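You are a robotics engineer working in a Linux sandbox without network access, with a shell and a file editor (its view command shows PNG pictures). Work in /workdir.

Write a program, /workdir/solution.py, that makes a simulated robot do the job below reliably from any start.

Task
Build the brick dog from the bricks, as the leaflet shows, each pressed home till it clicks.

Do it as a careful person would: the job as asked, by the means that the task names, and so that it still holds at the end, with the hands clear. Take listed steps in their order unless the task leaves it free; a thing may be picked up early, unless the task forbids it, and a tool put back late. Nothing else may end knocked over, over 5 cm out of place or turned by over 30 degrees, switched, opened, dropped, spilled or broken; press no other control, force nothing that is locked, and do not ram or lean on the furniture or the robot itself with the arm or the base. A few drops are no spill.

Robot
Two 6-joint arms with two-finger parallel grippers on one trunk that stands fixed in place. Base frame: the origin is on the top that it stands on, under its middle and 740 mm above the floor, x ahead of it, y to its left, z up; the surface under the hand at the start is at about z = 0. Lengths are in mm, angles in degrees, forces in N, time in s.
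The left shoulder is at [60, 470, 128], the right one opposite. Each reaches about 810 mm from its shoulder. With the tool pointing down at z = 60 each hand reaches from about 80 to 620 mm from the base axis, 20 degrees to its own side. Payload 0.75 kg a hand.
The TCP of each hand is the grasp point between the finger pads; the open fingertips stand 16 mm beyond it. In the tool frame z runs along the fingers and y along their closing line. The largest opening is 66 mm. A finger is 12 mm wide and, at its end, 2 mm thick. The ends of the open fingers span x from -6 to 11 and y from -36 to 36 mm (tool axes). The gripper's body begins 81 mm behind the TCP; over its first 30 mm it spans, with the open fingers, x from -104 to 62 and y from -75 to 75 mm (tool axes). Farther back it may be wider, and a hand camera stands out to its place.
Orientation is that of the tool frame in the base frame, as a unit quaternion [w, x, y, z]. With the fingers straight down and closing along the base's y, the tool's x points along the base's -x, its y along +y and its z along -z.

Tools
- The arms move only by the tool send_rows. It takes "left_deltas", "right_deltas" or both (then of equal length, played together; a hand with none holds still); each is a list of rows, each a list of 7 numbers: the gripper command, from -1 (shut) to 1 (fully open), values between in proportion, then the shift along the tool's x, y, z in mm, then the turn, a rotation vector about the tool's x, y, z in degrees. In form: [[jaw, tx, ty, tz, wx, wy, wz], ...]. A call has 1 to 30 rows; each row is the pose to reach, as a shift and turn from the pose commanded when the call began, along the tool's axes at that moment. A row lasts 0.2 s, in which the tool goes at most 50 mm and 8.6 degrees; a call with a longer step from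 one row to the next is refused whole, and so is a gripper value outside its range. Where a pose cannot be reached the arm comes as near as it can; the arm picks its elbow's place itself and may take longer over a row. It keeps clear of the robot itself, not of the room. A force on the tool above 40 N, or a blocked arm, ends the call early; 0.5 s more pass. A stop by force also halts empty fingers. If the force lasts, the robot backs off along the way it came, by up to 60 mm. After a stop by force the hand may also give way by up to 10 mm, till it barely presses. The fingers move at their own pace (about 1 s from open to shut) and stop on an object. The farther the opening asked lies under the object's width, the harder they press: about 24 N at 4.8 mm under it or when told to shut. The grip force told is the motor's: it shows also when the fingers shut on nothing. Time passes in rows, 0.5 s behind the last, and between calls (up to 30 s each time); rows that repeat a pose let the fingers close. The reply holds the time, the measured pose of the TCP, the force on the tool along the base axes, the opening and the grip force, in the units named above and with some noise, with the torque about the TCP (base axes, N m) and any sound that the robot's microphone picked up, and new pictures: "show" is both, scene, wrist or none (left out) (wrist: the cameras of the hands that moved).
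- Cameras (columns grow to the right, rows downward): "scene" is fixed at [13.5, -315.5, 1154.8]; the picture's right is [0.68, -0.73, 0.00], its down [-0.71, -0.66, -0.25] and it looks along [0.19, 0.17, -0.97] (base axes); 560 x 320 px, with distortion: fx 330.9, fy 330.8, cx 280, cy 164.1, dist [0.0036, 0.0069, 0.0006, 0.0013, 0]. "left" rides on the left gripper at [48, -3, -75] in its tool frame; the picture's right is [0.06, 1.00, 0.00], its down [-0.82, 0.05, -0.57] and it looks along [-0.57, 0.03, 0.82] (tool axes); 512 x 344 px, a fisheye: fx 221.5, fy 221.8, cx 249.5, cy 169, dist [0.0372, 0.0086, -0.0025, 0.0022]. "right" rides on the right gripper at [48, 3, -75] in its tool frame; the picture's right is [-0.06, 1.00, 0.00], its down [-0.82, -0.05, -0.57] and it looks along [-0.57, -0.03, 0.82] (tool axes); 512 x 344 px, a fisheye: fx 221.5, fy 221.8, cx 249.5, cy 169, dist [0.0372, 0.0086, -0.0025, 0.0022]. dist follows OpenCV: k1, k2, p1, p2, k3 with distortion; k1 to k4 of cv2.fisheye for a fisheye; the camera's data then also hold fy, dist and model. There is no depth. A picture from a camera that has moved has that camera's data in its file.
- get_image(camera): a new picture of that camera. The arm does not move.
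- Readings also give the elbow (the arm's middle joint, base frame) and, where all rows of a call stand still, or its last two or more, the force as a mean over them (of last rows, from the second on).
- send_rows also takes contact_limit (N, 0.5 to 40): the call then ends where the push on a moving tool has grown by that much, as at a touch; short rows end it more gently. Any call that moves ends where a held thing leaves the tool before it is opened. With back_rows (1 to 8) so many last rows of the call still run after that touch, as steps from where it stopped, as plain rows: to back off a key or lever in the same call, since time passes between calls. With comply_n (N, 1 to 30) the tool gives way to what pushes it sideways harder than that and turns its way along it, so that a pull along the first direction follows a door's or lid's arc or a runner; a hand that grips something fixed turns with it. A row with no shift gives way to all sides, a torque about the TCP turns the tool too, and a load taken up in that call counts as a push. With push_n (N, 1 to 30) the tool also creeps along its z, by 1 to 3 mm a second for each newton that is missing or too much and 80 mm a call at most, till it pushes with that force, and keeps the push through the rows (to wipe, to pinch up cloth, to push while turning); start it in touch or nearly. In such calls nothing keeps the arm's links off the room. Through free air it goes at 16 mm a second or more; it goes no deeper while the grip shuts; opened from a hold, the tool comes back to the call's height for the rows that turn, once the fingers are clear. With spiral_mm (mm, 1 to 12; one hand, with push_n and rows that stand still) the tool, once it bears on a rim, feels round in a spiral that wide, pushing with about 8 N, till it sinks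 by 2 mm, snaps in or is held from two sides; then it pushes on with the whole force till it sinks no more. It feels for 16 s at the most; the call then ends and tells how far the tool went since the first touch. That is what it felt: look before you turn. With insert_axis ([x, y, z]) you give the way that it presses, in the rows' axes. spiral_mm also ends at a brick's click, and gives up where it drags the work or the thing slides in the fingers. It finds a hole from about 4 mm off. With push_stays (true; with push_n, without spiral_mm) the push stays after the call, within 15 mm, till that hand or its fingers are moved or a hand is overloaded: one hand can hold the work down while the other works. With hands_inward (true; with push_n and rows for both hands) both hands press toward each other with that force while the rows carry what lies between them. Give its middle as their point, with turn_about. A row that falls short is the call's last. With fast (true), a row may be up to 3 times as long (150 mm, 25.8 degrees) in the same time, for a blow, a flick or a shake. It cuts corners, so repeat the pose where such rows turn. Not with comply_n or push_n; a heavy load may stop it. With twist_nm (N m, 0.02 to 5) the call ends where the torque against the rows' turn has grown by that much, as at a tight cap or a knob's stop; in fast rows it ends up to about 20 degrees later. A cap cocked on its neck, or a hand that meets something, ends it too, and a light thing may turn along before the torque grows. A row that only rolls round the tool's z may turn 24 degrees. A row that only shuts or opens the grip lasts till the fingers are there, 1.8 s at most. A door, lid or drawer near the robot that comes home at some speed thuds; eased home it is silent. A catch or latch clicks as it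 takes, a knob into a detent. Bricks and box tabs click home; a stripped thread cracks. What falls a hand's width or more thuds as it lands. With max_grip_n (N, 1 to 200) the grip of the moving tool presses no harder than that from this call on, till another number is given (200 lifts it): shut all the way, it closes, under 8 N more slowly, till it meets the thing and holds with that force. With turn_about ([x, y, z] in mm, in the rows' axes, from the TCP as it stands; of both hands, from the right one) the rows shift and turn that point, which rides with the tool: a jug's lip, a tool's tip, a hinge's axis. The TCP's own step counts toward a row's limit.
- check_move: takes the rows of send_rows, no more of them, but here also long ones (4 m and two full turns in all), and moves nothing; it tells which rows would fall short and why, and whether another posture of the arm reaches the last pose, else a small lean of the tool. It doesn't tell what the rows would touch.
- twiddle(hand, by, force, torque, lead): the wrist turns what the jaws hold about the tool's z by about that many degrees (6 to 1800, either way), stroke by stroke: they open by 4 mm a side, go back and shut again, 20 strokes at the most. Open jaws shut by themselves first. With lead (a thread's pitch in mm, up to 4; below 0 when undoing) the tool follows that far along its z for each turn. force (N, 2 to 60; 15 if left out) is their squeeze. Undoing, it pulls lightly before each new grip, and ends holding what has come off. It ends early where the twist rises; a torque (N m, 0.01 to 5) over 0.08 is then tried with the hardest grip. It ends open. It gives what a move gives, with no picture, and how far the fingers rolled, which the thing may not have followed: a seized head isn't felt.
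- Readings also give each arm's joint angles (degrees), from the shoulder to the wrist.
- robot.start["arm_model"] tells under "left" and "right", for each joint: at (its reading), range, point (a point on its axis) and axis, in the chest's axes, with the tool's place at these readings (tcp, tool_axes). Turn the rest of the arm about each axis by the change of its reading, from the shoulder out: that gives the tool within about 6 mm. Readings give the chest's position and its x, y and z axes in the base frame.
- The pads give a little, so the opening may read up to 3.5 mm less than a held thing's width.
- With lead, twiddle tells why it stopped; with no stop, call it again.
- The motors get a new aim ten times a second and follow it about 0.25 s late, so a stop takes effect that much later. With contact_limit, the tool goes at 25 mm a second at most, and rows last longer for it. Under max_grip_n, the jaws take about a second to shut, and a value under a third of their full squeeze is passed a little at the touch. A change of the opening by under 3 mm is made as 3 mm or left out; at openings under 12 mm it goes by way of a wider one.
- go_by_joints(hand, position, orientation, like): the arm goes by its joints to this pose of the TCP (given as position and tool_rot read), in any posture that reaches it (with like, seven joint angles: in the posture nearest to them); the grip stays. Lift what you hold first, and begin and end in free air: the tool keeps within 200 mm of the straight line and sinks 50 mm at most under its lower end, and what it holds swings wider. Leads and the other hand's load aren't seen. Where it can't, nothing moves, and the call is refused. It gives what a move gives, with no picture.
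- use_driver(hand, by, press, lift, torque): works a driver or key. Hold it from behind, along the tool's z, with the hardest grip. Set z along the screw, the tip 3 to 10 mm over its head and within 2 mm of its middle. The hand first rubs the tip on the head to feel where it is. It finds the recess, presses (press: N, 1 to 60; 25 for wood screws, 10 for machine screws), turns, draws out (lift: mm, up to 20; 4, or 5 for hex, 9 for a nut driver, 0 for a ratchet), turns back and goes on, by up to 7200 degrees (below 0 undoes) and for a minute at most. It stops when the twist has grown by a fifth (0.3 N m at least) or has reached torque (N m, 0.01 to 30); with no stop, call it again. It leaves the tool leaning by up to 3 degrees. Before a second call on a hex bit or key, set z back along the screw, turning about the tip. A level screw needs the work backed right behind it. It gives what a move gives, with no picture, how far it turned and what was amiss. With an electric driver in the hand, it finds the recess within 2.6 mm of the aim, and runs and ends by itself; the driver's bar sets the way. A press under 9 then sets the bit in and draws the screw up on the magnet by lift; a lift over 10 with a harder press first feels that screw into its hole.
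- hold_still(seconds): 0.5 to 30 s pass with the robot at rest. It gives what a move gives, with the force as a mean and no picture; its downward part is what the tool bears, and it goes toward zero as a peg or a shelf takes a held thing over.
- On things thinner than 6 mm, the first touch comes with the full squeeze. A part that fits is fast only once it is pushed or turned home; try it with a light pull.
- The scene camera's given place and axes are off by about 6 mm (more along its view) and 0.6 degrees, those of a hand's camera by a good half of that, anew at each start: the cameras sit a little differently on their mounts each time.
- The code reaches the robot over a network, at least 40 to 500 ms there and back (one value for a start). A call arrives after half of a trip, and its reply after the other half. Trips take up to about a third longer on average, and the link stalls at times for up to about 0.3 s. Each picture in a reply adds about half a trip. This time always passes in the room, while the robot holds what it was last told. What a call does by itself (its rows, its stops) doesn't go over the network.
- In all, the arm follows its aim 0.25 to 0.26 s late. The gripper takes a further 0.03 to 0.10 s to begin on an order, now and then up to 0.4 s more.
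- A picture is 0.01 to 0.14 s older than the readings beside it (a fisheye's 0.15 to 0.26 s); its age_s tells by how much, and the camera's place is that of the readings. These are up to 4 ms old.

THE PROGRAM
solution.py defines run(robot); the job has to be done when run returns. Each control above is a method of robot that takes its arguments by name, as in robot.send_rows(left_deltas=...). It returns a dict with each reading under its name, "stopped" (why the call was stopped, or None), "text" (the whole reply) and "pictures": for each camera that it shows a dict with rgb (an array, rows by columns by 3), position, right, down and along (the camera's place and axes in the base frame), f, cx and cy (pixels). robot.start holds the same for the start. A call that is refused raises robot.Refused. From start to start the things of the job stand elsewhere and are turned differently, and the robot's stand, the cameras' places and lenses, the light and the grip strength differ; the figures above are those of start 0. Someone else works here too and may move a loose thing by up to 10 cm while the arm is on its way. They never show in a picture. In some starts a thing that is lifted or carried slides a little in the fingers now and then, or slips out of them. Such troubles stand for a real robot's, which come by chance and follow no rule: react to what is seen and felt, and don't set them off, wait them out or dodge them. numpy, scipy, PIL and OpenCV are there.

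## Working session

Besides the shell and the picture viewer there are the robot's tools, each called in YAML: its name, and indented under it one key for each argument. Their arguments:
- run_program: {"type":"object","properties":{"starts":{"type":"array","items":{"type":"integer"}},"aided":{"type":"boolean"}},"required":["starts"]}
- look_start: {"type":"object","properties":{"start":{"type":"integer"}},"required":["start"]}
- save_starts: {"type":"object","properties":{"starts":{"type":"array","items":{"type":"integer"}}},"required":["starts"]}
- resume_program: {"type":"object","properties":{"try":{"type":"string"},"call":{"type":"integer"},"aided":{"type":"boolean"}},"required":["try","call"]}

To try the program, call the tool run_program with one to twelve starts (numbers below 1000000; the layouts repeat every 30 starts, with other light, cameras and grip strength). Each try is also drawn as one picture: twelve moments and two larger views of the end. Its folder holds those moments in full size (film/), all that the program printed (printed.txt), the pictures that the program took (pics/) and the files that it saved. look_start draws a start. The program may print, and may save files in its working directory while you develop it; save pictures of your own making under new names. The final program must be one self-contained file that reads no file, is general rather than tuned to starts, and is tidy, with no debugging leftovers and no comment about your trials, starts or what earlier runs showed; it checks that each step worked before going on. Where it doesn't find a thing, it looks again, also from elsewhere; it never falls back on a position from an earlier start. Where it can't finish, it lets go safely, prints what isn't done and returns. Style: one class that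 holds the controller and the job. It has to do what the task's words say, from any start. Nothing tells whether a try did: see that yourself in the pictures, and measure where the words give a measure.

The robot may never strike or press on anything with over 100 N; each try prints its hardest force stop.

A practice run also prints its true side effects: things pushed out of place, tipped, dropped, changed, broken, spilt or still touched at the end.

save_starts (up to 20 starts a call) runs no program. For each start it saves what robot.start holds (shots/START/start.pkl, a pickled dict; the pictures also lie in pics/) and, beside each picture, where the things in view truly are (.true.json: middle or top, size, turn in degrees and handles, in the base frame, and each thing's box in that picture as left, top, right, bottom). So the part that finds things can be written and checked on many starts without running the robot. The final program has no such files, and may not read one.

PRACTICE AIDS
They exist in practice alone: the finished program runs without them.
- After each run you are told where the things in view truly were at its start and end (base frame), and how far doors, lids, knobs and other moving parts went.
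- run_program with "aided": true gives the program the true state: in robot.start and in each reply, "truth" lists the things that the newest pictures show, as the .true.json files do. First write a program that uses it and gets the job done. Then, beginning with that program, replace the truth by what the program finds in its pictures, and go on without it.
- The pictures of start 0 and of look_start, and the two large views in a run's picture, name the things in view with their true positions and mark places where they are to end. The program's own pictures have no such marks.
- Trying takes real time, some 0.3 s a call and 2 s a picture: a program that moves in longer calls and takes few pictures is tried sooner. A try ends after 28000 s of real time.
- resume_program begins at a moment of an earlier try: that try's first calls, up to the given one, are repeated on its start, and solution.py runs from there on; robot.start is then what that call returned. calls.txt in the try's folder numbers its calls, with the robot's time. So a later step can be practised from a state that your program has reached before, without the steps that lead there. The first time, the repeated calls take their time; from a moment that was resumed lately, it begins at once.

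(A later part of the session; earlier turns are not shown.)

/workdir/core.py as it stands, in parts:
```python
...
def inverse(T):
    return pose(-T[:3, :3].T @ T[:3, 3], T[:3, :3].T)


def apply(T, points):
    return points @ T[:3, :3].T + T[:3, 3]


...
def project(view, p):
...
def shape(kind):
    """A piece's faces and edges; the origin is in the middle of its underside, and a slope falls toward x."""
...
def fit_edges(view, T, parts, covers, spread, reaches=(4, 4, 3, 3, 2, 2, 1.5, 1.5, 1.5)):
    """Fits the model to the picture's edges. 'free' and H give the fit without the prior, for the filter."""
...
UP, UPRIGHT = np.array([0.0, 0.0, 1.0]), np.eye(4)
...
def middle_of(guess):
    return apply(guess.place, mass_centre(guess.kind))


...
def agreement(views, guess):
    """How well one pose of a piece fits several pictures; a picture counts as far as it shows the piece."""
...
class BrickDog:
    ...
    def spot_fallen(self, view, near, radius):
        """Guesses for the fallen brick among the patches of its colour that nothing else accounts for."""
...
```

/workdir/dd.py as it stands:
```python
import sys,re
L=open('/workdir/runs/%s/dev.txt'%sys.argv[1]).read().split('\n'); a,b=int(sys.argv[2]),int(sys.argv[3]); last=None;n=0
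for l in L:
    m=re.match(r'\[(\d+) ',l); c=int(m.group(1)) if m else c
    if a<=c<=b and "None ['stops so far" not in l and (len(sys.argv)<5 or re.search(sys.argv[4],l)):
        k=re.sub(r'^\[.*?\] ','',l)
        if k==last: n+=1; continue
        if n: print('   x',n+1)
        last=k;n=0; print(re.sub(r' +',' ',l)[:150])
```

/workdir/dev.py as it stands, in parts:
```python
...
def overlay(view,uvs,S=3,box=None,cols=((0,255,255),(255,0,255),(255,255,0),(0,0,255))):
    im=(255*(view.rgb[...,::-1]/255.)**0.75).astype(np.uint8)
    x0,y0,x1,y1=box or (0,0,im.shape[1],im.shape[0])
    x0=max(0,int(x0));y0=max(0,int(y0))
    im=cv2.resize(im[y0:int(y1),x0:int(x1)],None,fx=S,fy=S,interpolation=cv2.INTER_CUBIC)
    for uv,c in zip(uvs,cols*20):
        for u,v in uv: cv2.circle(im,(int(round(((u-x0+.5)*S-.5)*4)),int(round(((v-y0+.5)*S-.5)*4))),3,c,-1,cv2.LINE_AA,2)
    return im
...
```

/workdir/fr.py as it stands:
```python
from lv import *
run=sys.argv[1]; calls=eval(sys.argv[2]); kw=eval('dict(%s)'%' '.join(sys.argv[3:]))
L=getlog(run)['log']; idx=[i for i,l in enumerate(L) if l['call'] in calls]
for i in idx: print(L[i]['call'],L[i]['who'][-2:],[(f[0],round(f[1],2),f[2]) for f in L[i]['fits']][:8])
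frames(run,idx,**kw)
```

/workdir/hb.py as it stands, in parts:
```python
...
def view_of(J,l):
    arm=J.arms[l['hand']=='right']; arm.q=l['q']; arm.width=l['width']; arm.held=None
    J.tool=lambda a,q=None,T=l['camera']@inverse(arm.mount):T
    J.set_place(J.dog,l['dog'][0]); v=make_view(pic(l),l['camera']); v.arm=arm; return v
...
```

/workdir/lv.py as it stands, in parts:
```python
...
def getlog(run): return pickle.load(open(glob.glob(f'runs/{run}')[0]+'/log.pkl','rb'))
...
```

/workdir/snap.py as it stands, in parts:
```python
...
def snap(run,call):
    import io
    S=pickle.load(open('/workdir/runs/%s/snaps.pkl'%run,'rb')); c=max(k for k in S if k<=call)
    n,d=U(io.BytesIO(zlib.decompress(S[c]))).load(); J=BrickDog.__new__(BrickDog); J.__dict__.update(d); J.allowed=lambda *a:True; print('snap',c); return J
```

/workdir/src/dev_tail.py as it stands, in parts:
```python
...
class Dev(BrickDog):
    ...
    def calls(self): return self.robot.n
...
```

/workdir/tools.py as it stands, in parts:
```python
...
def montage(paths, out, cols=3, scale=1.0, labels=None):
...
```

View /workdir/tmp/a.png

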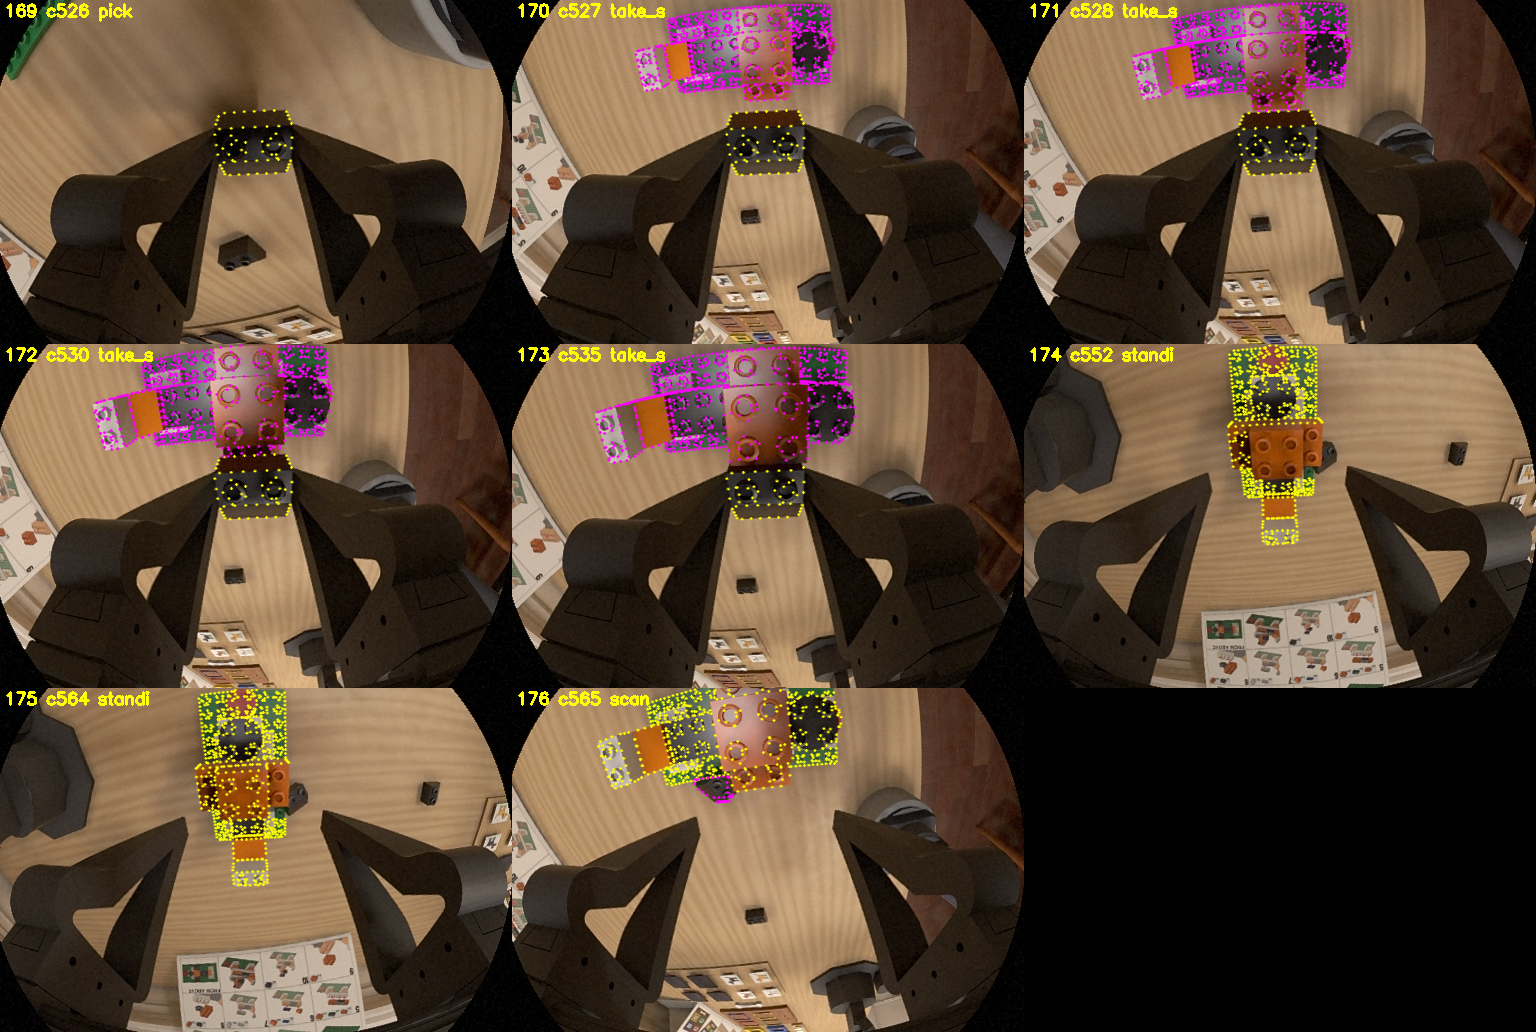

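```bash
cd /workdir; export OMP_NUM_THREADS=1 OPENBLAS_NUM_THREADS=1; python dd.py 039_start49 564 572 | cut -c1-200; python fr.py 039_start49 "range(565,573)" "S=1,cols=3,dots=False" | cut -c1-200; cat src/d0.py
```

```text
[564 1126] TOP PRESS 16 standing None
[564 1126] SETBACK the black slope has come off again
[564 1126] look at [ 136.75 -119.05] 170
[565 1132] fallen? 24 [ 188.46 -101.31 31.93] [-0. -0.95 0.33 28.02] 0.5 3.4
[565 1132] look at [ 188.89 -105.79] 103
[566 1137] fallen? 18 [ 198.34 -103.89 17.58] [ 0.08 0.96 0.27 14.54] 0.56 4.2
[566 1137] look at [ 188.89 -105.79] 103
[568 1146] fallen? 24 [198.32 -99.28 21.64] [ 0.13 0.99 0.07 21.13] 0.65 5.7
[568 1146] look at [ 188.89 -105.79] 103
[570 1158] fallen? 23 [ 195.94 -101.45 18.14] [-0.96 0.02 -0.26 18.86] 0.7 5.9
[570 1158] CONFIRM [ 188.89 -105.79 18.16] NO
[570 1158] look at [ 136.75 -119.05] 170
[572 1173] fallen? 23 [195.67 -99.77 19.53] [-0.96 0.19 -0.19 19.36] 0.75 6.6
[572 1173] look at [ 136.75 -119.05] 170
565 ['look_at', 'scan'] [('base', 0.56, 1679), ('FALLEN', 0.5, 128)]
566 ['look_at', 'scan'] [('base', 0.56, 1506), ('FALLEN', 0.56, 167)]
568 ['look_at', 'scan'] [('base', 0.58, 2744), ('black slope', 0.74, 199), ('FALLEN', 0.65, 240)]
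570 ['look_at', 'scan'] [('base', 0.59, 1658), ('black slope', 0.68, 195), ('FALLEN', 0.7, 202)]
572 ['look_at', 'scan'] [('base', 0.56, 2885), ('FALLEN', 0.75, 219)]

# Finding things in a picture

COMPASS = np.c_[np.cos(np.arange(24) * np.pi / 12), np.sin(np.arange(24) * np.pi / 12)]
FAMILIES = (('white', 'black'), ('orange',), ('red',), ('blue',))
UP, UPRIGHT = np.array([0.0, 0.0, 1.0]), np.eye(4)

def symmetry(kind):
    s = shape(kind)
    return 360 if s.form == 'slope' else 90 if s.half[0] == s.half[1] else 180

def family(kind):
    return next(colours for colours in FAMILIES if KINDS[kind][0] in colours)

@lru_cache(None)
def hull_points(kind):
    s = shape(kind)
    points = np.vstack([s.corners] + [stud + ring(STUD_RADIUS, STUD_HEIGHT, 6)[0] for stud in s.studs])
    return points[ConvexHull(points).vertices]

def mass_centre(kind):
    s = shape(kind)
    return np.array([-2.5 if s.form == 'slope' else 0, 0, 0.55 * s.height + 1.4])

def middle_of(guess):
    return apply(guess.place, mass_centre(guess.kind))

def resting(kind, rotation, level=0.0):
    """The pose of a turned piece with its middle over the origin and its lowest point on a level."""
    x, y, _ = rotation[:, 2] * shape(kind).height / 2
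    return pose((-x, -y, level - (hull_points(kind) @ rotation[2]).min()), rotation)

@lru_cache(None)
def attitudes(kind):
    """All the ways that a fallen piece may be tipped, each with whether it then lies flat on a face."""
    ways = []
    for tilt in range(0, 181, 15):
        step = 15 if 30 < tilt < 150 else 30 if tilt % 180 else 360
        for side in range(0, symmetry(kind), step):
            rotation = turn(y=tilt) @ turn(z=side)
            ways.append((rotation, (shape(kind).planes[:, :3] @ rotation[2]).min() < -0.99))
    return ways

def finger_hulls(width):
    return [(np.array(hull, float) + [0, width / 2, 0]) * [1, side, 1] for hull in FINGER_HULLS for side in (-1, 1)]

def shadow_mask(view, hulls):
    mask, back = np.zeros(view.usable.shape, np.uint8), inverse(view.camera)
    for corners in hulls:
        for face in apply(back, corners)[ConvexHull(corners).simplices]:
            border = np.vstack([np.linspace(a, b, 8) for a, b in zip(face, np.roll(face, -1, 0))])
            if border[:, 2].max() > 0:
                cv2.fillPoly(mask, [project(view, border).round().astype(np.int32)], 1)
    return mask

def on_level(view, uv, z):
    directions, eye = rays(view, uv) @ view.camera[:3, :3].T, view.camera[:3, 3]
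    return eye + directions * ((z - eye[2]) / np.minimum(directions[:, 2:], -0.05))

def is_below(view, point):
    eye = view.camera[:3, 3]
    return np.linalg.norm(point[:2] - eye[:2]) < 1.25 * eye[2] + 20

def patches(view, colours, hidden, widest=None):
    """Outlines of what has one of the colours; with widest (px), without the parts that are wider than that."""
    chance = sum(view.colour[CHANNEL[c]] for c in colours)
    mask = cv2.morphologyEx((chance > 0.5).astype(np.uint8), cv2.MORPH_CLOSE, np.ones((3, 3)))
    mask &= view.usable & (hidden == 0)
    if widest:
        core = cv2.distanceTransform(np.pad(mask, 1, mode='edge'), cv2.DIST_L2, 5)[1:-1, 1:-1] > widest / 2
        mask &= cv2.distanceTransform(1 - core.astype(np.uint8), cv2.DIST_L2, 5) > widest * 0.54 + 1
    mask = cv2.morphologyEx(mask, cv2.MORPH_OPEN, np.ones((3, 3)))
    return [c for c in cv2.findContours(mask, cv2.RETR_EXTERNAL, cv2.CHAIN_APPROX_NONE)[0] if cv2.contourArea(c) > 30]

def sheets(view, hidden):
    """Outlines of white things that are larger than any brick."""
    return [c for c in patches(view, ('white',), hidden) if np.ptp(on_level(view, c, 0), axis=0).max() > 190]

def sheet_feet(views):
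    """Where standing sheets meet the table, as x and the span of y. A shorter edge just before a foot is a brick's."""
    points = np.zeros((0, 3))
    for view in views:
        bare = view.colour[CHANNEL['wood']] * (view.hidden == 0)
        for outline in sheets(view, view.hidden):
            rim = on_level(view, outline, 0)
            before = project(view, apply(inverse(view.camera), rim - [7, 0, 0]))
            points = np.vstack([points, rim[(sample(bare, before) > 0.5) & (np.abs(rim[:, 0] - 520) < 120)]])
    while len(points):
        lines = [points[np.abs(points[:, 0] - x) < 7] for x in range(400, 641, 2)]
        lines = [line[np.argsort(line[:, 1])] for line in lines]
        runs = [run for line in lines for run in np.split(line, np.flatnonzero(np.diff(line[:, 1]) > 140) + 1)]
        run = max(runs, key=lambda run: np.minimum(np.diff(run[:, 1]), 3).sum())
        if np.minimum(np.diff(run[:, 1]), 3).sum() < 70:
            return
        yield np.median(run[:, 0]), run[0, 1], run[-1, 1]
        points = points[(points[:, 1] < run[0, 1] - 20) | (points[:, 1] > run[-1, 1] + 20)]

def table_reach(views, line, outward):
    """How far the bare table goes on from a line of points, in the given direction."""
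    points, bare, seen = line + np.arange(0, 500, 5)[:, None, None] * outward, 0, 1e-3
    for view in views:
        uv, clear = project(view, apply(inverse(view.camera), points)), np.float32(view.usable & (view.hidden == 0))
        bare, seen = bare + sample(clear * view.colour[CHANNEL['wood']], uv), seen + sample(clear, uv)
    return 5 * np.argmin(np.r_[(bare / seen).mean(1) > 0.25, False])

def table_corner(views):
    """Where the table ends ahead and to the right."""
    return (520 + table_reach(views, np.linspace((520, -560, 0), (520, 400, 0), 60), np.array([1, 0, 0])),
            -590 - table_reach(views, np.linspace((180, -590, 0), (520, -590, 0), 40), np.array([0, -1, 0])))

def sheet_mask(view, hidden, foot):
    """The pixels of the leaflet; where the x of its foot is known, without a white brick that lies before it."""
    mask = cv2.drawContours(np.zeros_like(hidden), sheets(view, hidden), -1, 1, cv2.FILLED)
    v, u = np.nonzero(mask)
    if foot and len(u):
        mask[v, u] = on_level(view, np.c_[u, v], 0)[:, 0] > foot - 6
    return mask

def blobs(view, hidden, foot, families=FAMILIES):
    """Coloured patches, with their detail in pixels per mm and their area in square mm.
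    'cut' is the share of the outline that something hides; 'sure' tells the directions without."""
    sheet = sheet_mask(view, hidden, foot)
    blocked, beside = (cv2.dilate(mask, np.ones((3, 3), np.uint8)) for mask in (hidden | (1 - view.usable), sheet))
    for colours in families:
        for contour in patches(view, colours, hidden | sheet, 70 * view.K[0, 0] / (view.camera[2, 3] - BRICK)):
            u, v = contour[:, 0].T
            moments, spans = cv2.moments(cv2.convexHull(contour)), contour[:, 0] @ COMPASS.T
            touching, inside = (blocked | beside)[v, u], cv2.drawContours(np.zeros_like(hidden), [contour], 0, 1, cv2.FILLED) > 0
            centre = np.array([moments['m10'], moments['m01']]) / moments['m00']
            point = on_level(view, centre, 10)[0]
            detail = view.K[0, 0] / np.linalg.norm(point - view.camera[:3, 3])
            yield Record(colours=colours, shares={c: view.colour[CHANNEL[c]][inside].mean() for c in colours},
                         centre=centre, point=point, detail=detail, area=moments['m00'] / detail ** 2, spans=spans.max(0),
                         sure=touching[spans.argmax(0)] == 0, cut=(blocked[v, u] if foot else touching).mean())

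def outline_guesses(view, blob, kind, rest=UPRIGHT):
    """Places and turns at which the silhouette of a piece that rests so fits the blob, with the misfit in mm."""
    s, points, level = shape(kind), apply(rest, hull_points(kind)), abs(rest[2, 2]) > 0.99
    centre = on_level(view, blob.centre, (points[:, 2].min() + points[:, 2].max()) / 2 - 1)[0] * [1, 1, 0]
    yaws = np.arange(0, symmetry(kind) if level else 360, 3.0)
    turns = Rotation.from_rotvec(np.outer(yaws, UP), degrees=True).as_matrix()
    back = inverse(view.camera)
    uv = project(view, apply(back, points @ turns.transpose(0, 2, 1) + centre))
    J = (project(view, apply(back, centre + np.eye(3)[:2])) - project(view, apply(back, centre))).T
    size, weights = np.sqrt(abs(np.linalg.det(J))), np.where(blob.sure, 1.0, 0.1)
    gaps = blob.spans - (uv @ COMPASS.T).max(1) - (1.2 if s.colour == 'black' else 0.3)
    shifts = np.linalg.lstsq(COMPASS @ J * weights[:, None], (gaps * weights).T, rcond=None)[0].T
    gaps -= shifts @ (COMPASS @ J).T
    gaps = np.where(blob.sure | (gaps > 0), gaps, 0.1 * gaps)
    misfit = np.sqrt(gaps.var(1) + 0.3 * gaps.mean(1) ** 2) / size
    if s.form == 'round' and level:
        chosen = range(0, len(yaws), 5)
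    else:
        chosen = np.flatnonzero((misfit <= np.roll(misfit, 1)) & (misfit < np.roll(misfit, -1)))
        chosen = sorted(chosen, key=lambda k: misfit[k])[:2 if level and s.form == 'box' else 4]
    return [Record(kind=kind, misfit=misfit[k], size=size, place=flat(*(centre[:2] + shifts[k]), 0, yaws[k]) @ rest) for k in chosen]

def judge(view, blob, guess, covers, spread, slack=2.5):
    """Fits a guess to the picture's edges, about its middle and along the table's axes, and scores it."""
    s, reach = shape(guess.kind), max(3, slack * guess.size)
    frame = pose(apply(guess.place, UP * s.height / 2))
    part = inverse(frame) @ guess.place
    guess.fit = fit_edges(view, inverse(view.camera) @ frame, [(s, part)], [(c, inverse(frame) @ p) for c, p in covers],
                          spread, (reach, reach, max(3, reach / 2), 2, 2, 1.5, 1.5))
    guess.place = view.camera @ guess.fit.T @ part
    guess.score = (guess.fit.match - 0.15) * guess.fit.count ** 0.45 - 0.5 * guess.misfit + blob.shares[s.colour]
    return guess

def identify(view, blob, covers, spread):
    """The upright pieces on the table that the blob may be, the likeliest first."""
    guesses = [g for kind in KINDS if blob.shares.get(KINDS[kind][0], 0) > 0.25 for g in outline_guesses(view, blob, kind)]
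    blob.misfits = {g.kind: g.misfit for g in sorted(guesses, key=lambda g: -g.misfit)}
    least = min(blob.misfits.values(), default=0)
    guesses = [judge(view, blob, g, covers, spread) for g in guesses
               if g.misfit < min(least + 1.5, 2.8 + 0.03 * shape(g.kind).half[0])]
    return sorted((g for g in guesses if g.fit.match > 0.4), key=lambda g: -g.score)

def fallen_guesses(view, blob, kind, levels, may_lean):
    """The poses, on any of the levels, in which a piece explains the blob best."""
    flats, tipped = [], []
    for (rotation, is_flat), level in product(attitudes(kind), levels):
        if is_flat or may_lean:
            (flats if is_flat else tipped).extend(outline_guesses(view, blob, kind, resting(kind, rotation, level)))
    flats, tipped = (sorted((g for g in group if g.misfit < 5), key=lambda g: g.misfit)[:40] for group in (flats, tipped))
    for guess in flats:
        judge(view, blob, guess, view.covers, (5, 5, 2, 0.5, 0.5, 5)).leans = False
    for guess in tipped:
        judge(view, blob, guess, view.covers, (5, 5, 4, 8, 8, 6), 3.5).leans = True
    return [g for group in (flats, tipped) for g in sorted(group, key=lambda g: -g.score)[:6] if g.fit.match > 0.25]

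def colour_share(view, T, kind, covers, colours):
    """How much of a piece is in view, and how much of that has one of the colours. The covers are in its own frame."""
    s, eye = shape(kind), inverse(T)[:3, 3]
    points = np.vstack([(s.edges[0] - mass_centre(kind)) * scale + mass_centre(kind) for scale in (0.3, 0.6, 0.85)])
    uv = project(view, apply(T, points))
    free = sample(view.usable, uv, cv2.INTER_NEAREST) > 0
    for cover, place in covers:
        free &= ~behind_solid(cover.planes, apply(inverse(place), points), apply(inverse(place), eye))
    return free.mean(), sum(sample(view.colour[CHANNEL[c]], uv[free]).sum() for c in colours) / max(free.sum(), 1)

def agreement(views, guess):
    """How well one pose of a piece fits several pictures; a picture counts as far as it shows the piece."""
    frame = pose(apply(guess.place, mass_centre(guess.kind)))
    parts, rows = [(shape(guess.kind), inverse(frame) @ guess.place)], []
    for view in views:
        T, covers = inverse(view.camera) @ frame, [(c, inverse(frame) @ p) for c, p in view.covers]
        fit = fit_edges(view, T, parts, covers, (0.7, 0.7, 0.7, 0.5, 0.5, 0.5), (4, 3, 2, 1.5, 1.5))
        covers = [(c, inverse(guess.place) @ p) for c, p in view.covers]
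        seen, share = colour_share(view, fit.T @ parts[0][1], guess.kind, covers, family(guess.kind))
        uv = project(view, apply(fit.T @ parts[0][1], hull_points(guess.kind)))
        around = uv[(uv @ COMPASS.T).argmax(0)] + 5 * COMPASS
        spill = sample(view.colour[CHANNEL[shape(guess.kind).colour]] * (view.covered == 0), around).mean()
        merit = fit.merit[np.unique(np.round(fit.uv / 2), axis=0, return_index=True)[1]]
        rows.append((seen, merit.sum() / max(len(merit), 1) * min(1, share / 0.6) * min(1, 1.15 - spill), len(merit)))
    seen, match, count = np.reshape(rows, (-1, 3)).T
    guess.match = seen @ match / max(seen.sum(), 1.7)
    return (guess.match - 0.18 - 0.03 * guess.leans) * count.sum() ** 0.45

def plate_guess(view, hidden):
    """Where a rectangle of the base plate's size covers the most green and the least bare table."""
    free = (hidden == 0) & (view.usable > 0)
    green = np.argwhere(free & (view.colour[CHANNEL['green']] > 0.7))[:, ::-1]
    if len(green) < 300:
        return None
    centre, span = np.median(on_level(view, green[::5], PLATE), 0), np.arange(-240, 241, 3.0)
    grid = np.stack(np.meshgrid(span, span, indexing='ij'), -1)
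    worth = ((view.colour[CHANNEL['green']] - view.colour[CHANNEL['wood']]) * free).astype(np.float32)
    best = None
    for yaw in np.arange(0, 180, 3.0):
        points = grid @ turn(z=yaw)[:, :2].T + centre
        cover = sample(worth, project(view, apply(inverse(view.camera), points)))
        sums = cv2.boxFilter(cover, -1, (33, 65), borderType=cv2.BORDER_CONSTANT)
        k = np.unravel_index(sums.argmax(), sums.shape)
        if best is None or sums[k] > best.share:
            best = Record(share=sums[k], x=points[k][0], y=points[k][1], yaw=yaw)
    return best
```

View /workdir/tmp/a.png

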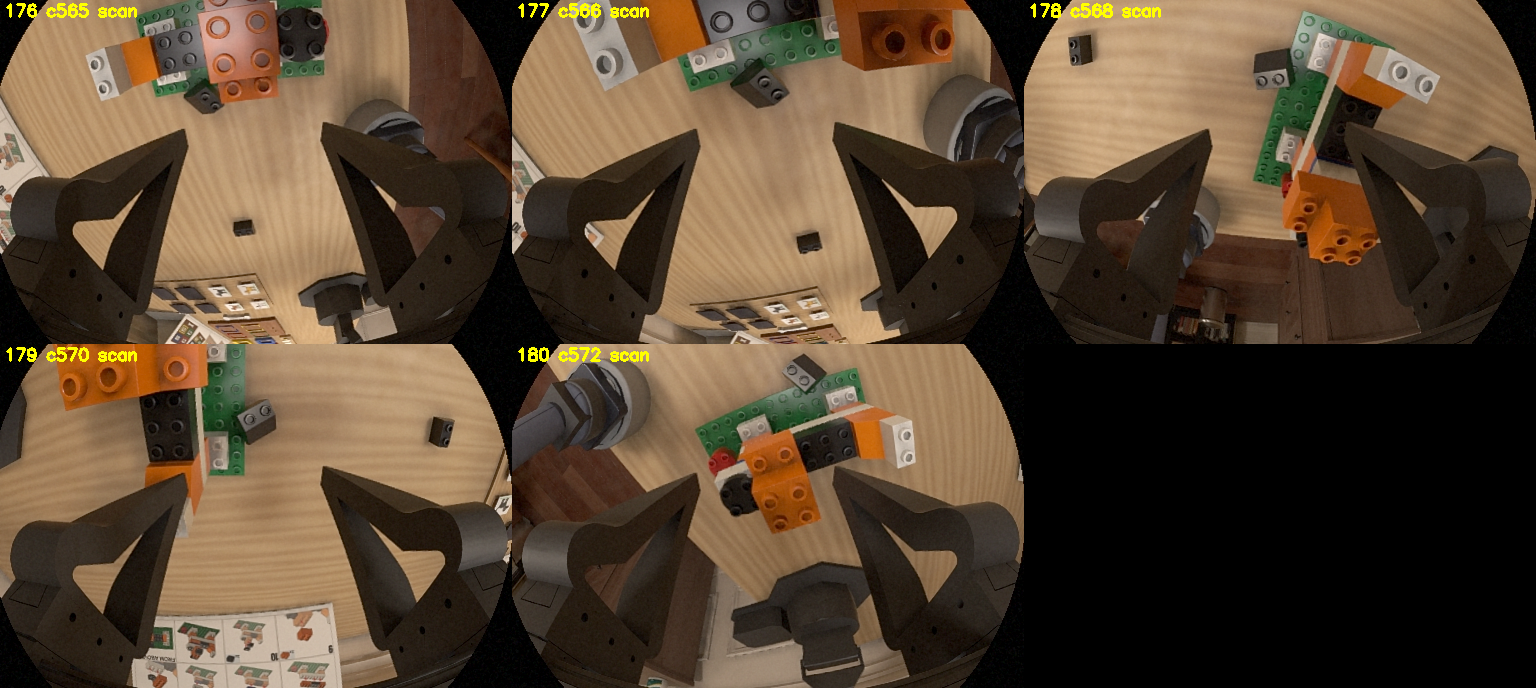

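```bash
cd /workdir; export OMP_NUM_THREADS=1 OPENBLAS_NUM_THREADS=1; cat t29.py snap.py; cat hb.py | head -40; cat lv.py
```

```text
from snap import *
import glob
np.set_printoptions(suppress=True,precision=0,linewidth=160)
F=pickle.load(open('tmp/feet.pkl','rb'))
def views_of(L):
    V=[]
    for l in L:
        v=core.make_view(pic(l),l['camera']); v.hidden=core.shadow_mask(v,[apply(l['tool'],h) for h in finger_hulls(l['width'])]); V.append(v)
    return V
if __name__=='__main__':
  for f in sorted(glob.glob('runs/0*/log.pkl')):
    run=f.split('/')[1]
    if int(run[:3])<26: continue
    L=[l for l in getlog(run)['log'] if 'survey' in l['who']][:20]
    if len(L)==20 and 'tool' in L[0]: print(run,np.array(F[int(run.split('start')[1])%30]),*np.array(list(core.sheet_feet(views_of(L)))),flush=True)
from lv import *
import core,sys,zlib,types
from core import *
class U(pickle.Unpickler):
    def find_class(self,m,n):
        return getattr(core,n) if hasattr(core,n) and not m.startswith(('numpy','scipy','builtins','types')) else super().find_class(m,n)
def snap(run,call):
    import io
    S=pickle.load(open('/workdir/runs/%s/snaps.pkl'%run,'rb')); c=max(k for k in S if k<=call)
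    n,d=U(io.BytesIO(zlib.decompress(S[c]))).load(); J=BrickDog.__new__(BrickDog); J.__dict__.update(d); J.allowed=lambda *a:True; print('snap',c); return J
from snap import *
def hunts(run):
    L=getlog(run)['log']; H=[]; last=False
    for i,l in enumerate(L):
        h=bool(l['fallen']) and 'hunt' in l['who']
        if h and not last: H.append([])
        if h: H[-1].append(l)
        last=h
    return H
def view_of(J,l):
    arm=J.arms[l['hand']=='right']; arm.q=l['q']; arm.width=l['width']; arm.held=None
    J.tool=lambda a,q=None,T=l['camera']@inverse(arm.mount):T
    J.set_place(J.dog,l['dog'][0]); v=make_view(pic(l),l['camera']); v.arm=arm; return v
if __name__=='__main__':
  import io,contextlib
  R=[]
  for run in sys.argv[1:]:
    for h in hunts(run):
        with contextlib.redirect_stdout(io.StringIO()): J=snap(run,h[0]['call']-1)
        if not J.fallen: print('no fallen',h[0]['call']); continue
        t=time.time(); V=[];G=[]
        for l in h[:40]:
            v=view_of(J,l); g=J.spot_fallen(v,J.fallen.point,420); V.append(v); G+=g
        C=[]
        for g in sorted(G,key=lambda g:-g.score):
            for c in C:
                if np.linalg.norm(middle_of(c[0])[:2]-middle_of(g)[:2])<30: c.append(g); break
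            else: C.append([g])
        print('\n',run[9:],h[0]['call'],J.fallen.kind,end=' ')
        for c in C:
            m=middle_of(c[0]); W=sorted((v for v in V if is_below(v,m)),key=lambda v:np.linalg.norm(v.camera[:3,3]-m))[:3]
            A=sorted(((agreement(W,g),g) for g in c),key=lambda p:-p[0]); sc,g=A[0]; a=g.match
            o=[b for b,x in A if x.place[:3,2]@g.place[:3,2]<.8]
            if a>.3: print('    ',middle_of(g).round(),g.place[2,:3].round(1)+0,'lean' if g.leans else '','m %.2f sc %.1f next %.1f'%(a,sc,max(o,default=0)),end=';')
            if a>.3:
                f=fit_edges(W[0],inverse(W[0].camera)@g.place,[(shape(g.kind),UPRIGHT)],[],(.3,)*6,(2,)); u=project(W[0],apply(inverse(W[0].camera),m)).clip((45,45),(467,299))
                R.append((overlay(W[0],[f.uv[::2]],2,(u[0]-45,u[1]-45,u[0]+45,u[1]+45)),'%s %d %.2f'%(run[9:],h[0]['call'],a)))
  pickle.dump(R,open('tmp/hb_%s.pkl'%sys.argv[1],'wb'))
from dev import *
import sys,glob
exec(open('src/v0.py').read())
def getlog(run): return pickle.load(open(glob.glob(f'runs/{run}')[0]+'/log.pkl','rb'))
def pic(l):
    p=dict(l['picture']); p['rgb']=cv2.imdecode(p['rgb'],1); return p
def frames(run,idx=None,out='tmp/a.png',box=None,S=1,cols=3,dots=True):
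    L=getlog(run)['log']; ims=[];lab=[]
    for i in (idx if idx is not None else range(len(L))):
        l=L[i]; v=Record(rgb=pic(l)['rgb'])
        ims.append(overlay(v,[f[-1][::1 if S>1 else 3] for f in l['fits']] if dots else [],S,box)); lab.append('%d c%d %s'%(i%len(L),l['call'],l['who'][-1][:6]))
    montage(ims,out,cols,labels=lab)
if __name__=='__main__': frames(sys.argv[1],**eval('dict(%s)'%' '.join(sys.argv[2:])))
```

```bash
cd /workdir; export OMP_NUM_THREADS=1 OPENBLAS_NUM_THREADS=1; cat > t32.py <<'E'
from hb import *
np.set_printoptions(suppress=True,precision=2,linewidth=160)
run=sys.argv[1]; calls=eval(sys.argv[2])
L=[l for l in getlog(run)['log'] if l['call'] in calls]
J=snap(run,calls[0]-1); V=[];G=[]
near=np.array(eval(sys.argv[3]),float)
for l in L:
    v=view_of(J,l); g=J.spot_fallen(v,near,50); V.append(v); G+=g
A=sorted(((agreement(V,g),k) for k,g in enumerate(G)),reverse=True)
for a,k in A[:8]: g=G[k]; print(round(a,2),round(g.match,2),middle_of(g),g.place[2],g.leans,round(g.fit.match,2),round(g.score,1))
g=G[A[0][1]]
ims=[]
for v in V:
    f=fit_edges(v,inverse(v.camera)@g.place,[(shape(g.kind),UPRIGHT)],[],(.3,)*6,(2,)); u=project(v,apply(inverse(v.camera),middle_of(g))).clip((60,60),(452,284))
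    ims.append(overlay(v,[f.uv[::2]],4,(u[0]-60,u[1]-60,u[0]+60,u[1]+60)))
montage(ims,'tmp/a.png',3)
E
python t32.py 039_start49 "(566,568,570)" "(189,-105,18)"
```

```text
snap 564
2.54 0.34 [ 191.25 -102.59   12.45] [-0.    0.    1.    0.49] False 0.48 2.6
2.53 0.34 [ 191.68 -102.06   13.06] [-0.  -0.   1.   1.1] False 0.3 1.4
2.28 0.32 [ 191.1  -103.13   23.06] [ 0.  -0.   1.  11.1] False 0.33 1.6
2.04 0.34 [ 190.91 -100.56   15.93] [ 0.2   0.8  -0.57 23.25] True 0.45 3.2
1.9 0.3 [ 195.21 -103.37    8.33] [-0.71 -0.   -0.71 15.02] False 0.3 1.4
1.83 0.29 [ 192.14 -101.14   21.84] [-0.   -0.    1.    9.88] False 0.42 1.9
1.7 0.35 [194.52 -99.39  19.68] [-0.96  0.04 -0.26 20.42] True 0.66 5.4
1.42 0.27 [ 195.84 -101.18   11.49] [ 0.    0.    1.   -0.47] False 0.4 1.7
```

View /workdir/tmp/a.png

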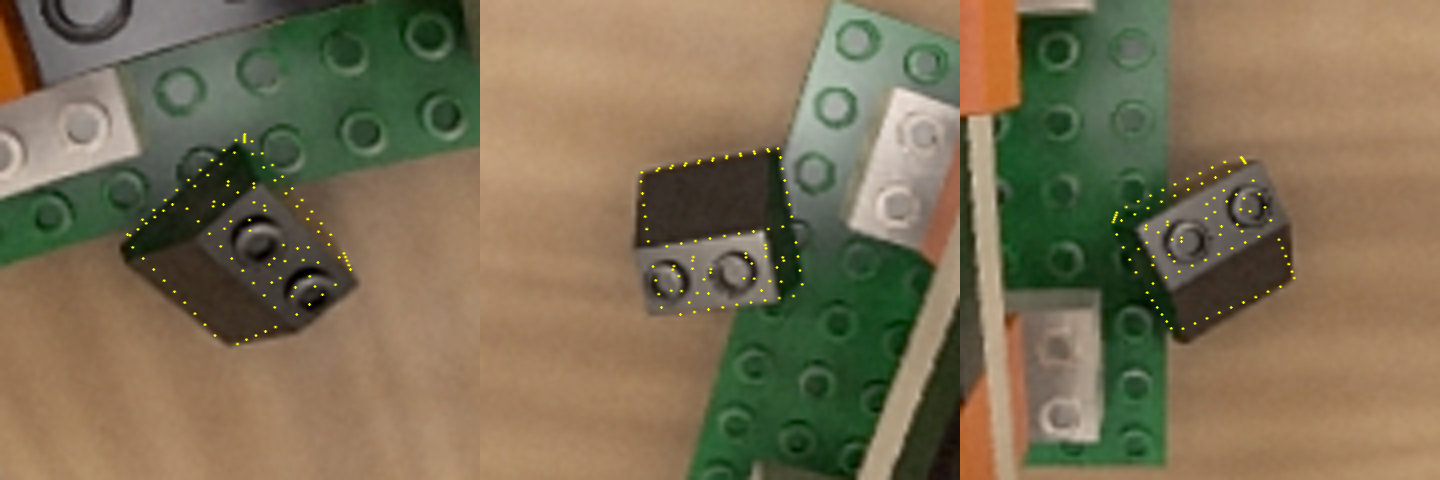

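```bash
cd /workdir; sed -n 200,383p src/v0.py
```

```text
        hollow += [(p + [(i - nx / 2) * PITCH, 0, 0], t) for i in range(1, nx) for p, t, _ in tubes]
    rings = [ring(STUD_RADIUS, STUD_HEIGHT, 12), ring(STUD_BORE, STUD_HEIGHT, 10), ring(STUD_RADIUS, 0, 12)]
    knobs = [(p + stud, t) for stud in studs for p, t, _ in rings]
    return Record(kind=kind, colour=colour, form=form, height=height, half=np.array([a, b]), studs=studs, corners=corners,
                  planes=np.array(planes, float), edges=joined(edges), knobs=joined(knobs), hollow=joined(hollow))

def behind_solid(planes, points, eye, margin=0.15):
    at_point = points @ planes[:, :3].T - planes[:, 3] + margin
    at_eye = planes[:, :3] @ eye - planes[:, 3] + margin
    slope = at_eye - at_point
    s = -at_point / np.where(np.abs(slope) < 1e-9, 1e-9, slope)
    enter = np.where(slope < 0, s, 0).max(1)
    leave = np.where(slope >= 0, s, 1).min(1)
    return np.maximum(enter, 0) < np.minimum(leave, 1)

def behind_studs(studs, points, eye):
    ray = eye - points
    rise = np.maximum(ray[:, 2], 1e-6)
    low = np.maximum((studs[0, 2] - points[:, 2]) / rise, 0)
    high = (studs[0, 2] + STUD_HEIGHT - 0.1 - points[:, 2]) / rise
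    hidden = np.zeros(len(points), bool)
    i = np.flatnonzero(high > low)
    to_stud = studs[None, :, :2] - points[i, None, :2]
    d = ray[i, None, :2]
    s = np.clip((to_stud * d).sum(2) / ((d * d).sum(2) + 1e-9), low[i, None], high[i, None])
    hidden[i] = (((to_stud - s[..., None] * d) ** 2).sum(2) < (STUD_RADIUS - 0.1) ** 2).any(1)
    return hidden

def visible_edges(view, T, parts, covers=(), details=True):
    """parts, covers: (shape, pose in the model's frame); T: model to camera."""
    eye = inverse(T)[:3, 3]
    curves = []
    for s, place in parts:
        e = apply(inverse(place), eye)
        own = [s.edges] + [s.knobs if e[2] > 0 else s.hollow] * details
        for sign in (-1, 1) if s.form == 'round' else ():
            angle = np.arctan2(e[1], e[0]) + sign * np.arccos(min(1, s.half[0] / (np.hypot(*e[:2]) + 1e-9)))
            x, y = s.half[0] * np.cos(angle), s.half[0] * np.sin(angle)
            own.append(line((x, y, 0), (x, y, s.height)))
        curves += [(apply(place, p), t @ place[:3, :3].T) for p, t in own]
    points, tangents = joined(curves)
    keep = np.flatnonzero(sample(view.usable, project(view, apply(T, points)), cv2.INTER_NEAREST) > 0)
    for s, place in list(parts)[::-1] + list(covers):
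        back = inverse(place)
        p, e = apply(back, points[keep]), apply(back, eye)
        hidden = behind_solid(s.planes, p, e)
        if len(s.studs):
            hidden |= behind_studs(s.studs, p, e)
        keep = keep[~hidden]
    return Record(points=points[keep], tangents=tangents[keep])

def linearise(view, T, edges):
    p = apply(T, edges.points)
    uv = project(view, p)
    J = np.stack([(project(view, p + 0.01 * T[:3, k]) - uv) / 0.01 for k in range(3)], -1)
    t = unit(np.einsum('nij,nj->ni', J, edges.tangents))
    normal = np.c_[-t[:, 1], t[:, 0]]
    row = np.einsum('ni,nij->nj', normal, J)
    return uv, normal, np.c_[row, np.cross(edges.points, row) * np.pi / 180]

def edge_strength(view, uv, normal):
    gx, gy = sample(view.gx, uv), sample(view.gy, uv)
    across = ((gx * normal[..., :1] + gy * normal[..., 1:]) ** 2).sum(-1)
    total = (gx * gx + gy * gy).sum(-1) + 1e-6
    return np.sqrt(across) * across / total

def nearest_edges(view, uv, normal, reach):
    s = np.arange(-reach - 1, reach + 1.01, 0.5)
    g = edge_strength(view, uv[:, None] + s[:, None] * normal[:, None], normal[:, None])
    mid = g[:, 1:-1]
    peak = (mid >= g[:, :-2]) & (mid > g[:, 2:])
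    merit = peak * mid / (mid + 8) * np.exp(-0.5 * (s[1:-1] / (0.7 * reach)) ** 2)
    i, k = np.arange(len(uv)), merit.argmax(1)
    a, b, c = g[i, k], g[i, k + 1], g[i, k + 2]
    offset = s[k + 1] + 0.5 * np.clip((a - c) / (2 * np.minimum(a - 2 * b + c, -1e-6)), -0.5, 0.5)
    return offset, (merit[i, k] > 0) * b * b / (b * b + 25)

def fit_edges(view, T, parts, covers, spread, reaches=(4, 4, 3, 3, 2, 2, 1.5, 1.5, 1.5)):
    """Fits the model to the picture's edges. 'free' and H give the fit without the prior, for the filter."""
    start, stiffness = T, np.diag(1 / np.array(spread, float) ** 2)
    edges = visible_edges(view, T, parts, covers)
    if len(edges.points) < 20:
        return Record(T=T, match=0.0, count=0, uv=np.zeros((0, 2)), merit=np.zeros(0))
    for reach in reaches:
        uv, normal, A = linearise(view, T, edges)
        offset, trust = nearest_edges(view, uv, normal, reach)
        step, H = solve_step(A, offset, trust, stiffness, to_twist(inverse(start) @ T), reach)
        T = T @ from_twist(step)
    merit = trust * np.exp(-0.5 * ((offset - A @ step) / 0.5) ** 2)
    H = H - stiffness + np.eye(6) / 15 ** 2
    free = T @ from_twist(np.linalg.solve(H, stiffness @ to_twist(inverse(start) @ T)))
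    return Record(T=T, free=free, H=H, match=float(merit.mean()), count=len(merit), uv=uv, merit=merit)

def first_colour(parts, eye, directions):
    nearest, colour = np.full(len(directions), np.inf), np.zeros(len(directions), int)
    for s, place in parts:
        back = inverse(place)
        at_eye = s.planes[:, :3] @ apply(back, eye) - s.planes[:, 3]
        slope = directions @ back[:3, :3].T @ s.planes[:, :3].T
        reach = -at_eye / np.where(np.abs(slope) < 1e-9, 1e-9, slope)
        enter, leave = np.where(slope < 0, reach, 0).max(1), np.where(slope >= 0, reach, np.inf).min(1)
        hit = (enter < leave) & (enter < nearest)
        nearest[hit], colour[hit] = enter[hit], CHANNEL.get(s.colour, -1)
    return colour

def colour_borders(view, T, parts, covers=()):
    edges = visible_edges(view, T, parts, covers, details=False)
    eye = inverse(T)[:3, 3]
    side = unit(np.cross(edges.points - eye, edges.tangents)) * 0.8
    plus, minus = (first_colour(list(parts) + list(covers), eye, edges.points + s - eye) for s in (side, -side))
    keep = (plus != minus) & (plus >= 0) & (minus >= 0)
    return Record(points=edges.points[keep], tangents=edges.tangents[keep], plus=plus[keep], minus=minus[keep])

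def nearest_borders(view, uv, normal, borders, reach):
    width = 6
    s = np.arange(-reach - width, reach + width + 1.0)
    path = uv[:, None] + s[:, None] * normal[:, None]
    rows = np.arange(len(uv))
    chances = np.stack([sample(c, path) for c in view.colour]) * sample(view.usable, path, cv2.INTER_NEAREST)
    ahead, behind = chances[borders.plus, rows], chances[borders.minus, rows]
    total = np.cumsum(np.c_[np.zeros(len(uv)), ahead - behind], 1)
    k = np.arange(width, len(s) - width + 1)
    merit = np.minimum(total[:, k + width] - total[:, k], total[:, k - width] - total[:, k]) / width
    place = s[k] - 0.5
    best = (merit * np.exp(-0.5 * (place / (1.2 * reach)) ** 2)).argmax(1)
    return place[best], np.clip(merit[rows, best], 0, 1)

def solve_step(A, offset, trust, stiffness, drift, reach):
    step = np.zeros(6)
    for scale in (reach, reach / 2, reach / 3):
        w = trust / (1 + ((offset - A @ step) / scale) ** 2) ** 2
        H = A.T @ (A * w[:, None]) + stiffness
        step = np.linalg.solve(H, A.T @ (w * offset) - stiffness @ drift)
    return step, H

def fit_borders(view, T, parts, covers=(), spread=(10, 10, 5, 2, 2, 5), reaches=(30, 20, 12, 8, 5, 5)):
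    start, stiffness = T, np.diag(1 / np.array(spread, float) ** 2)
    for index, reach in enumerate(reaches):
        if index % 2 == 0:
            borders = colour_borders(view, T, parts, covers)
        if len(borders.points) < 8:
            return Record(T=T, match=0.0)
        uv, normal, A = linearise(view, T, borders)
        offset, trust = nearest_borders(view, uv, normal, borders, reach)
        step, _ = solve_step(A, offset, trust / reach, stiffness, to_twist(inverse(start) @ T), reach)
        T = T @ from_twist(step)
    return Record(T=T, match=float(np.mean(trust * np.exp(-0.5 * ((offset - A @ step) / 2) ** 2))))

TIP_FRONT, TIP_BACK, TIP_OUTER = (8.0, -0.07, 16.0), (-1.8, -0.07, 16.0), (8.0, 1.6, 16.0)
ROOT_BACK, ROOT_OUTER = (-27.7, 7.1, -55.0), (18.0, 24.3, -35.0)
FINGER_HULLS = (
    [(8.6, 0.1, 16.6), (-2.6, 0.1, 16.6), (8.6, 2.3, 16.6), (-2.6, 2.3, 16.6), (-29, 6.5, -55), (23, 3, -48), (21, 31, -48), (-29, 40, -55)],
    [(x, y, z) for x, z in ((17, -27), (31, -34), (40, -60), (-30, -60)) for y in (4, 90)],
)

@lru_cache(None)
def finger_shapes():
    shapes = []
    for corners in FINGER_HULLS:
        for side in (-1, 1):
            faces = np.unique(ConvexHull(np.array(corners, float) * [1, side, 1]).equations.round(5), axis=0)
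            shapes.append((Record(planes=faces * [1, 1, 1, -1], studs=(), colour='finger'), side))
    return shapes

def finger_covers(tool, width):
    return [(s, tool @ pose((0, side * width / 2, 0))) for s, side in finger_shapes()]

def fit_fingers(view, T, width):
    lines = [line(TIP_FRONT, TIP_BACK, 0.4)]
    for tip, root in ((TIP_BACK, ROOT_BACK), (TIP_OUTER, ROOT_OUTER)):
        lines.append(line(tip, np.add(tip, 0.8 * np.subtract(root, tip))))
    points, tangents = joined(lines)
    points = points + [0, width / 2, 0]
    edges = Record(points=np.vstack([points, points * [1, -1, 1]]), tangents=np.vstack([tangents, tangents * [1, -1, 1]]))
    stiffness, fits = np.diag(1 / np.array([8, 8, 8, 0.3, 0.3, 0.3]) ** 2), []
    for shift in [(x, y, z) for x in (-5, 0, 5) for y in (-3, 3) for z in (-7, 0, 7)]:
        guess = T @ pose(shift)
        for reach in (10, 10, 8, 6, 4, 3, 2, 2, 1.5):
            uv, normal, A = linearise(view, guess, edges)
            offset, trust = nearest_edges(view, uv, normal, reach)
            step, _ = solve_step(A, offset, trust, stiffness, to_twist(inverse(T) @ guess), reach)
            guess = guess @ from_twist(step)
        fits.append(Record(T=guess, match=float(np.mean(trust * np.exp(-0.5 * ((offset - A @ step) / 0.5) ** 2)))))
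    return max(fits, key=lambda f: f.match)
```

```bash
cd /workdir; export OMP_NUM_THREADS=1 OPENBLAS_NUM_THREADS=1; python fr.py 039_start53 "range(163,190)" "S=1,cols=3,dots=False" | cut -c1-200
```

```text
163 ['take_stock', 'take_stock'] [('held', 0.69, 575), ('base', 0.59, 472)]
164 ['take_stock', 'take_stock'] [('held', 0.68, 575), ('base', 0.66, 585)]
166 ['take_stock', 'take_stock'] [('held', 0.69, 575), ('base', 0.67, 642)]
171 ['take_stock', 'take_stock'] [('held', 0.7, 575), ('base', 0.68, 639)]
172 ['take_stock', 'take_stock'] [('held', 0.68, 573), ('base', 0.64, 632)]
183 ['look_at', 'scan'] [('base', 0.5, 1939), ('black round', 0.53, 196), ('orange 2x3', 0.64, 342), ('orange 2x2', 0.61, 252)]
184 ['standing', 'standing'] [('base', 0.57, 1531)]
185 ['look_at', 'scan'] [('base', 0.38, 2720), ('black round', 0.52, 194), ('orange 2x3', 0.72, 342), ('orange 2x2', 0.67, 253), ('FALLEN', 0.75, 657)]
186 ['look_at', 'scan'] [('base', 0.37, 2563), ('black round', 0.55, 194), ('orange 2x3', 0.7, 333), ('orange 2x2', 0.66, 253), ('FALLEN', 0.81, 643)]
187 ['look_at', 'scan'] [('base', 0.39, 2968), ('black 2x3', 0.71, 288), ('orange 2x3', 0.73, 334), ('FALLEN', 0.43, 577)]
189 ['look_at', 'scan'] [('base', 0.4, 2237), ('FALLEN', 0.82, 310)]
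```

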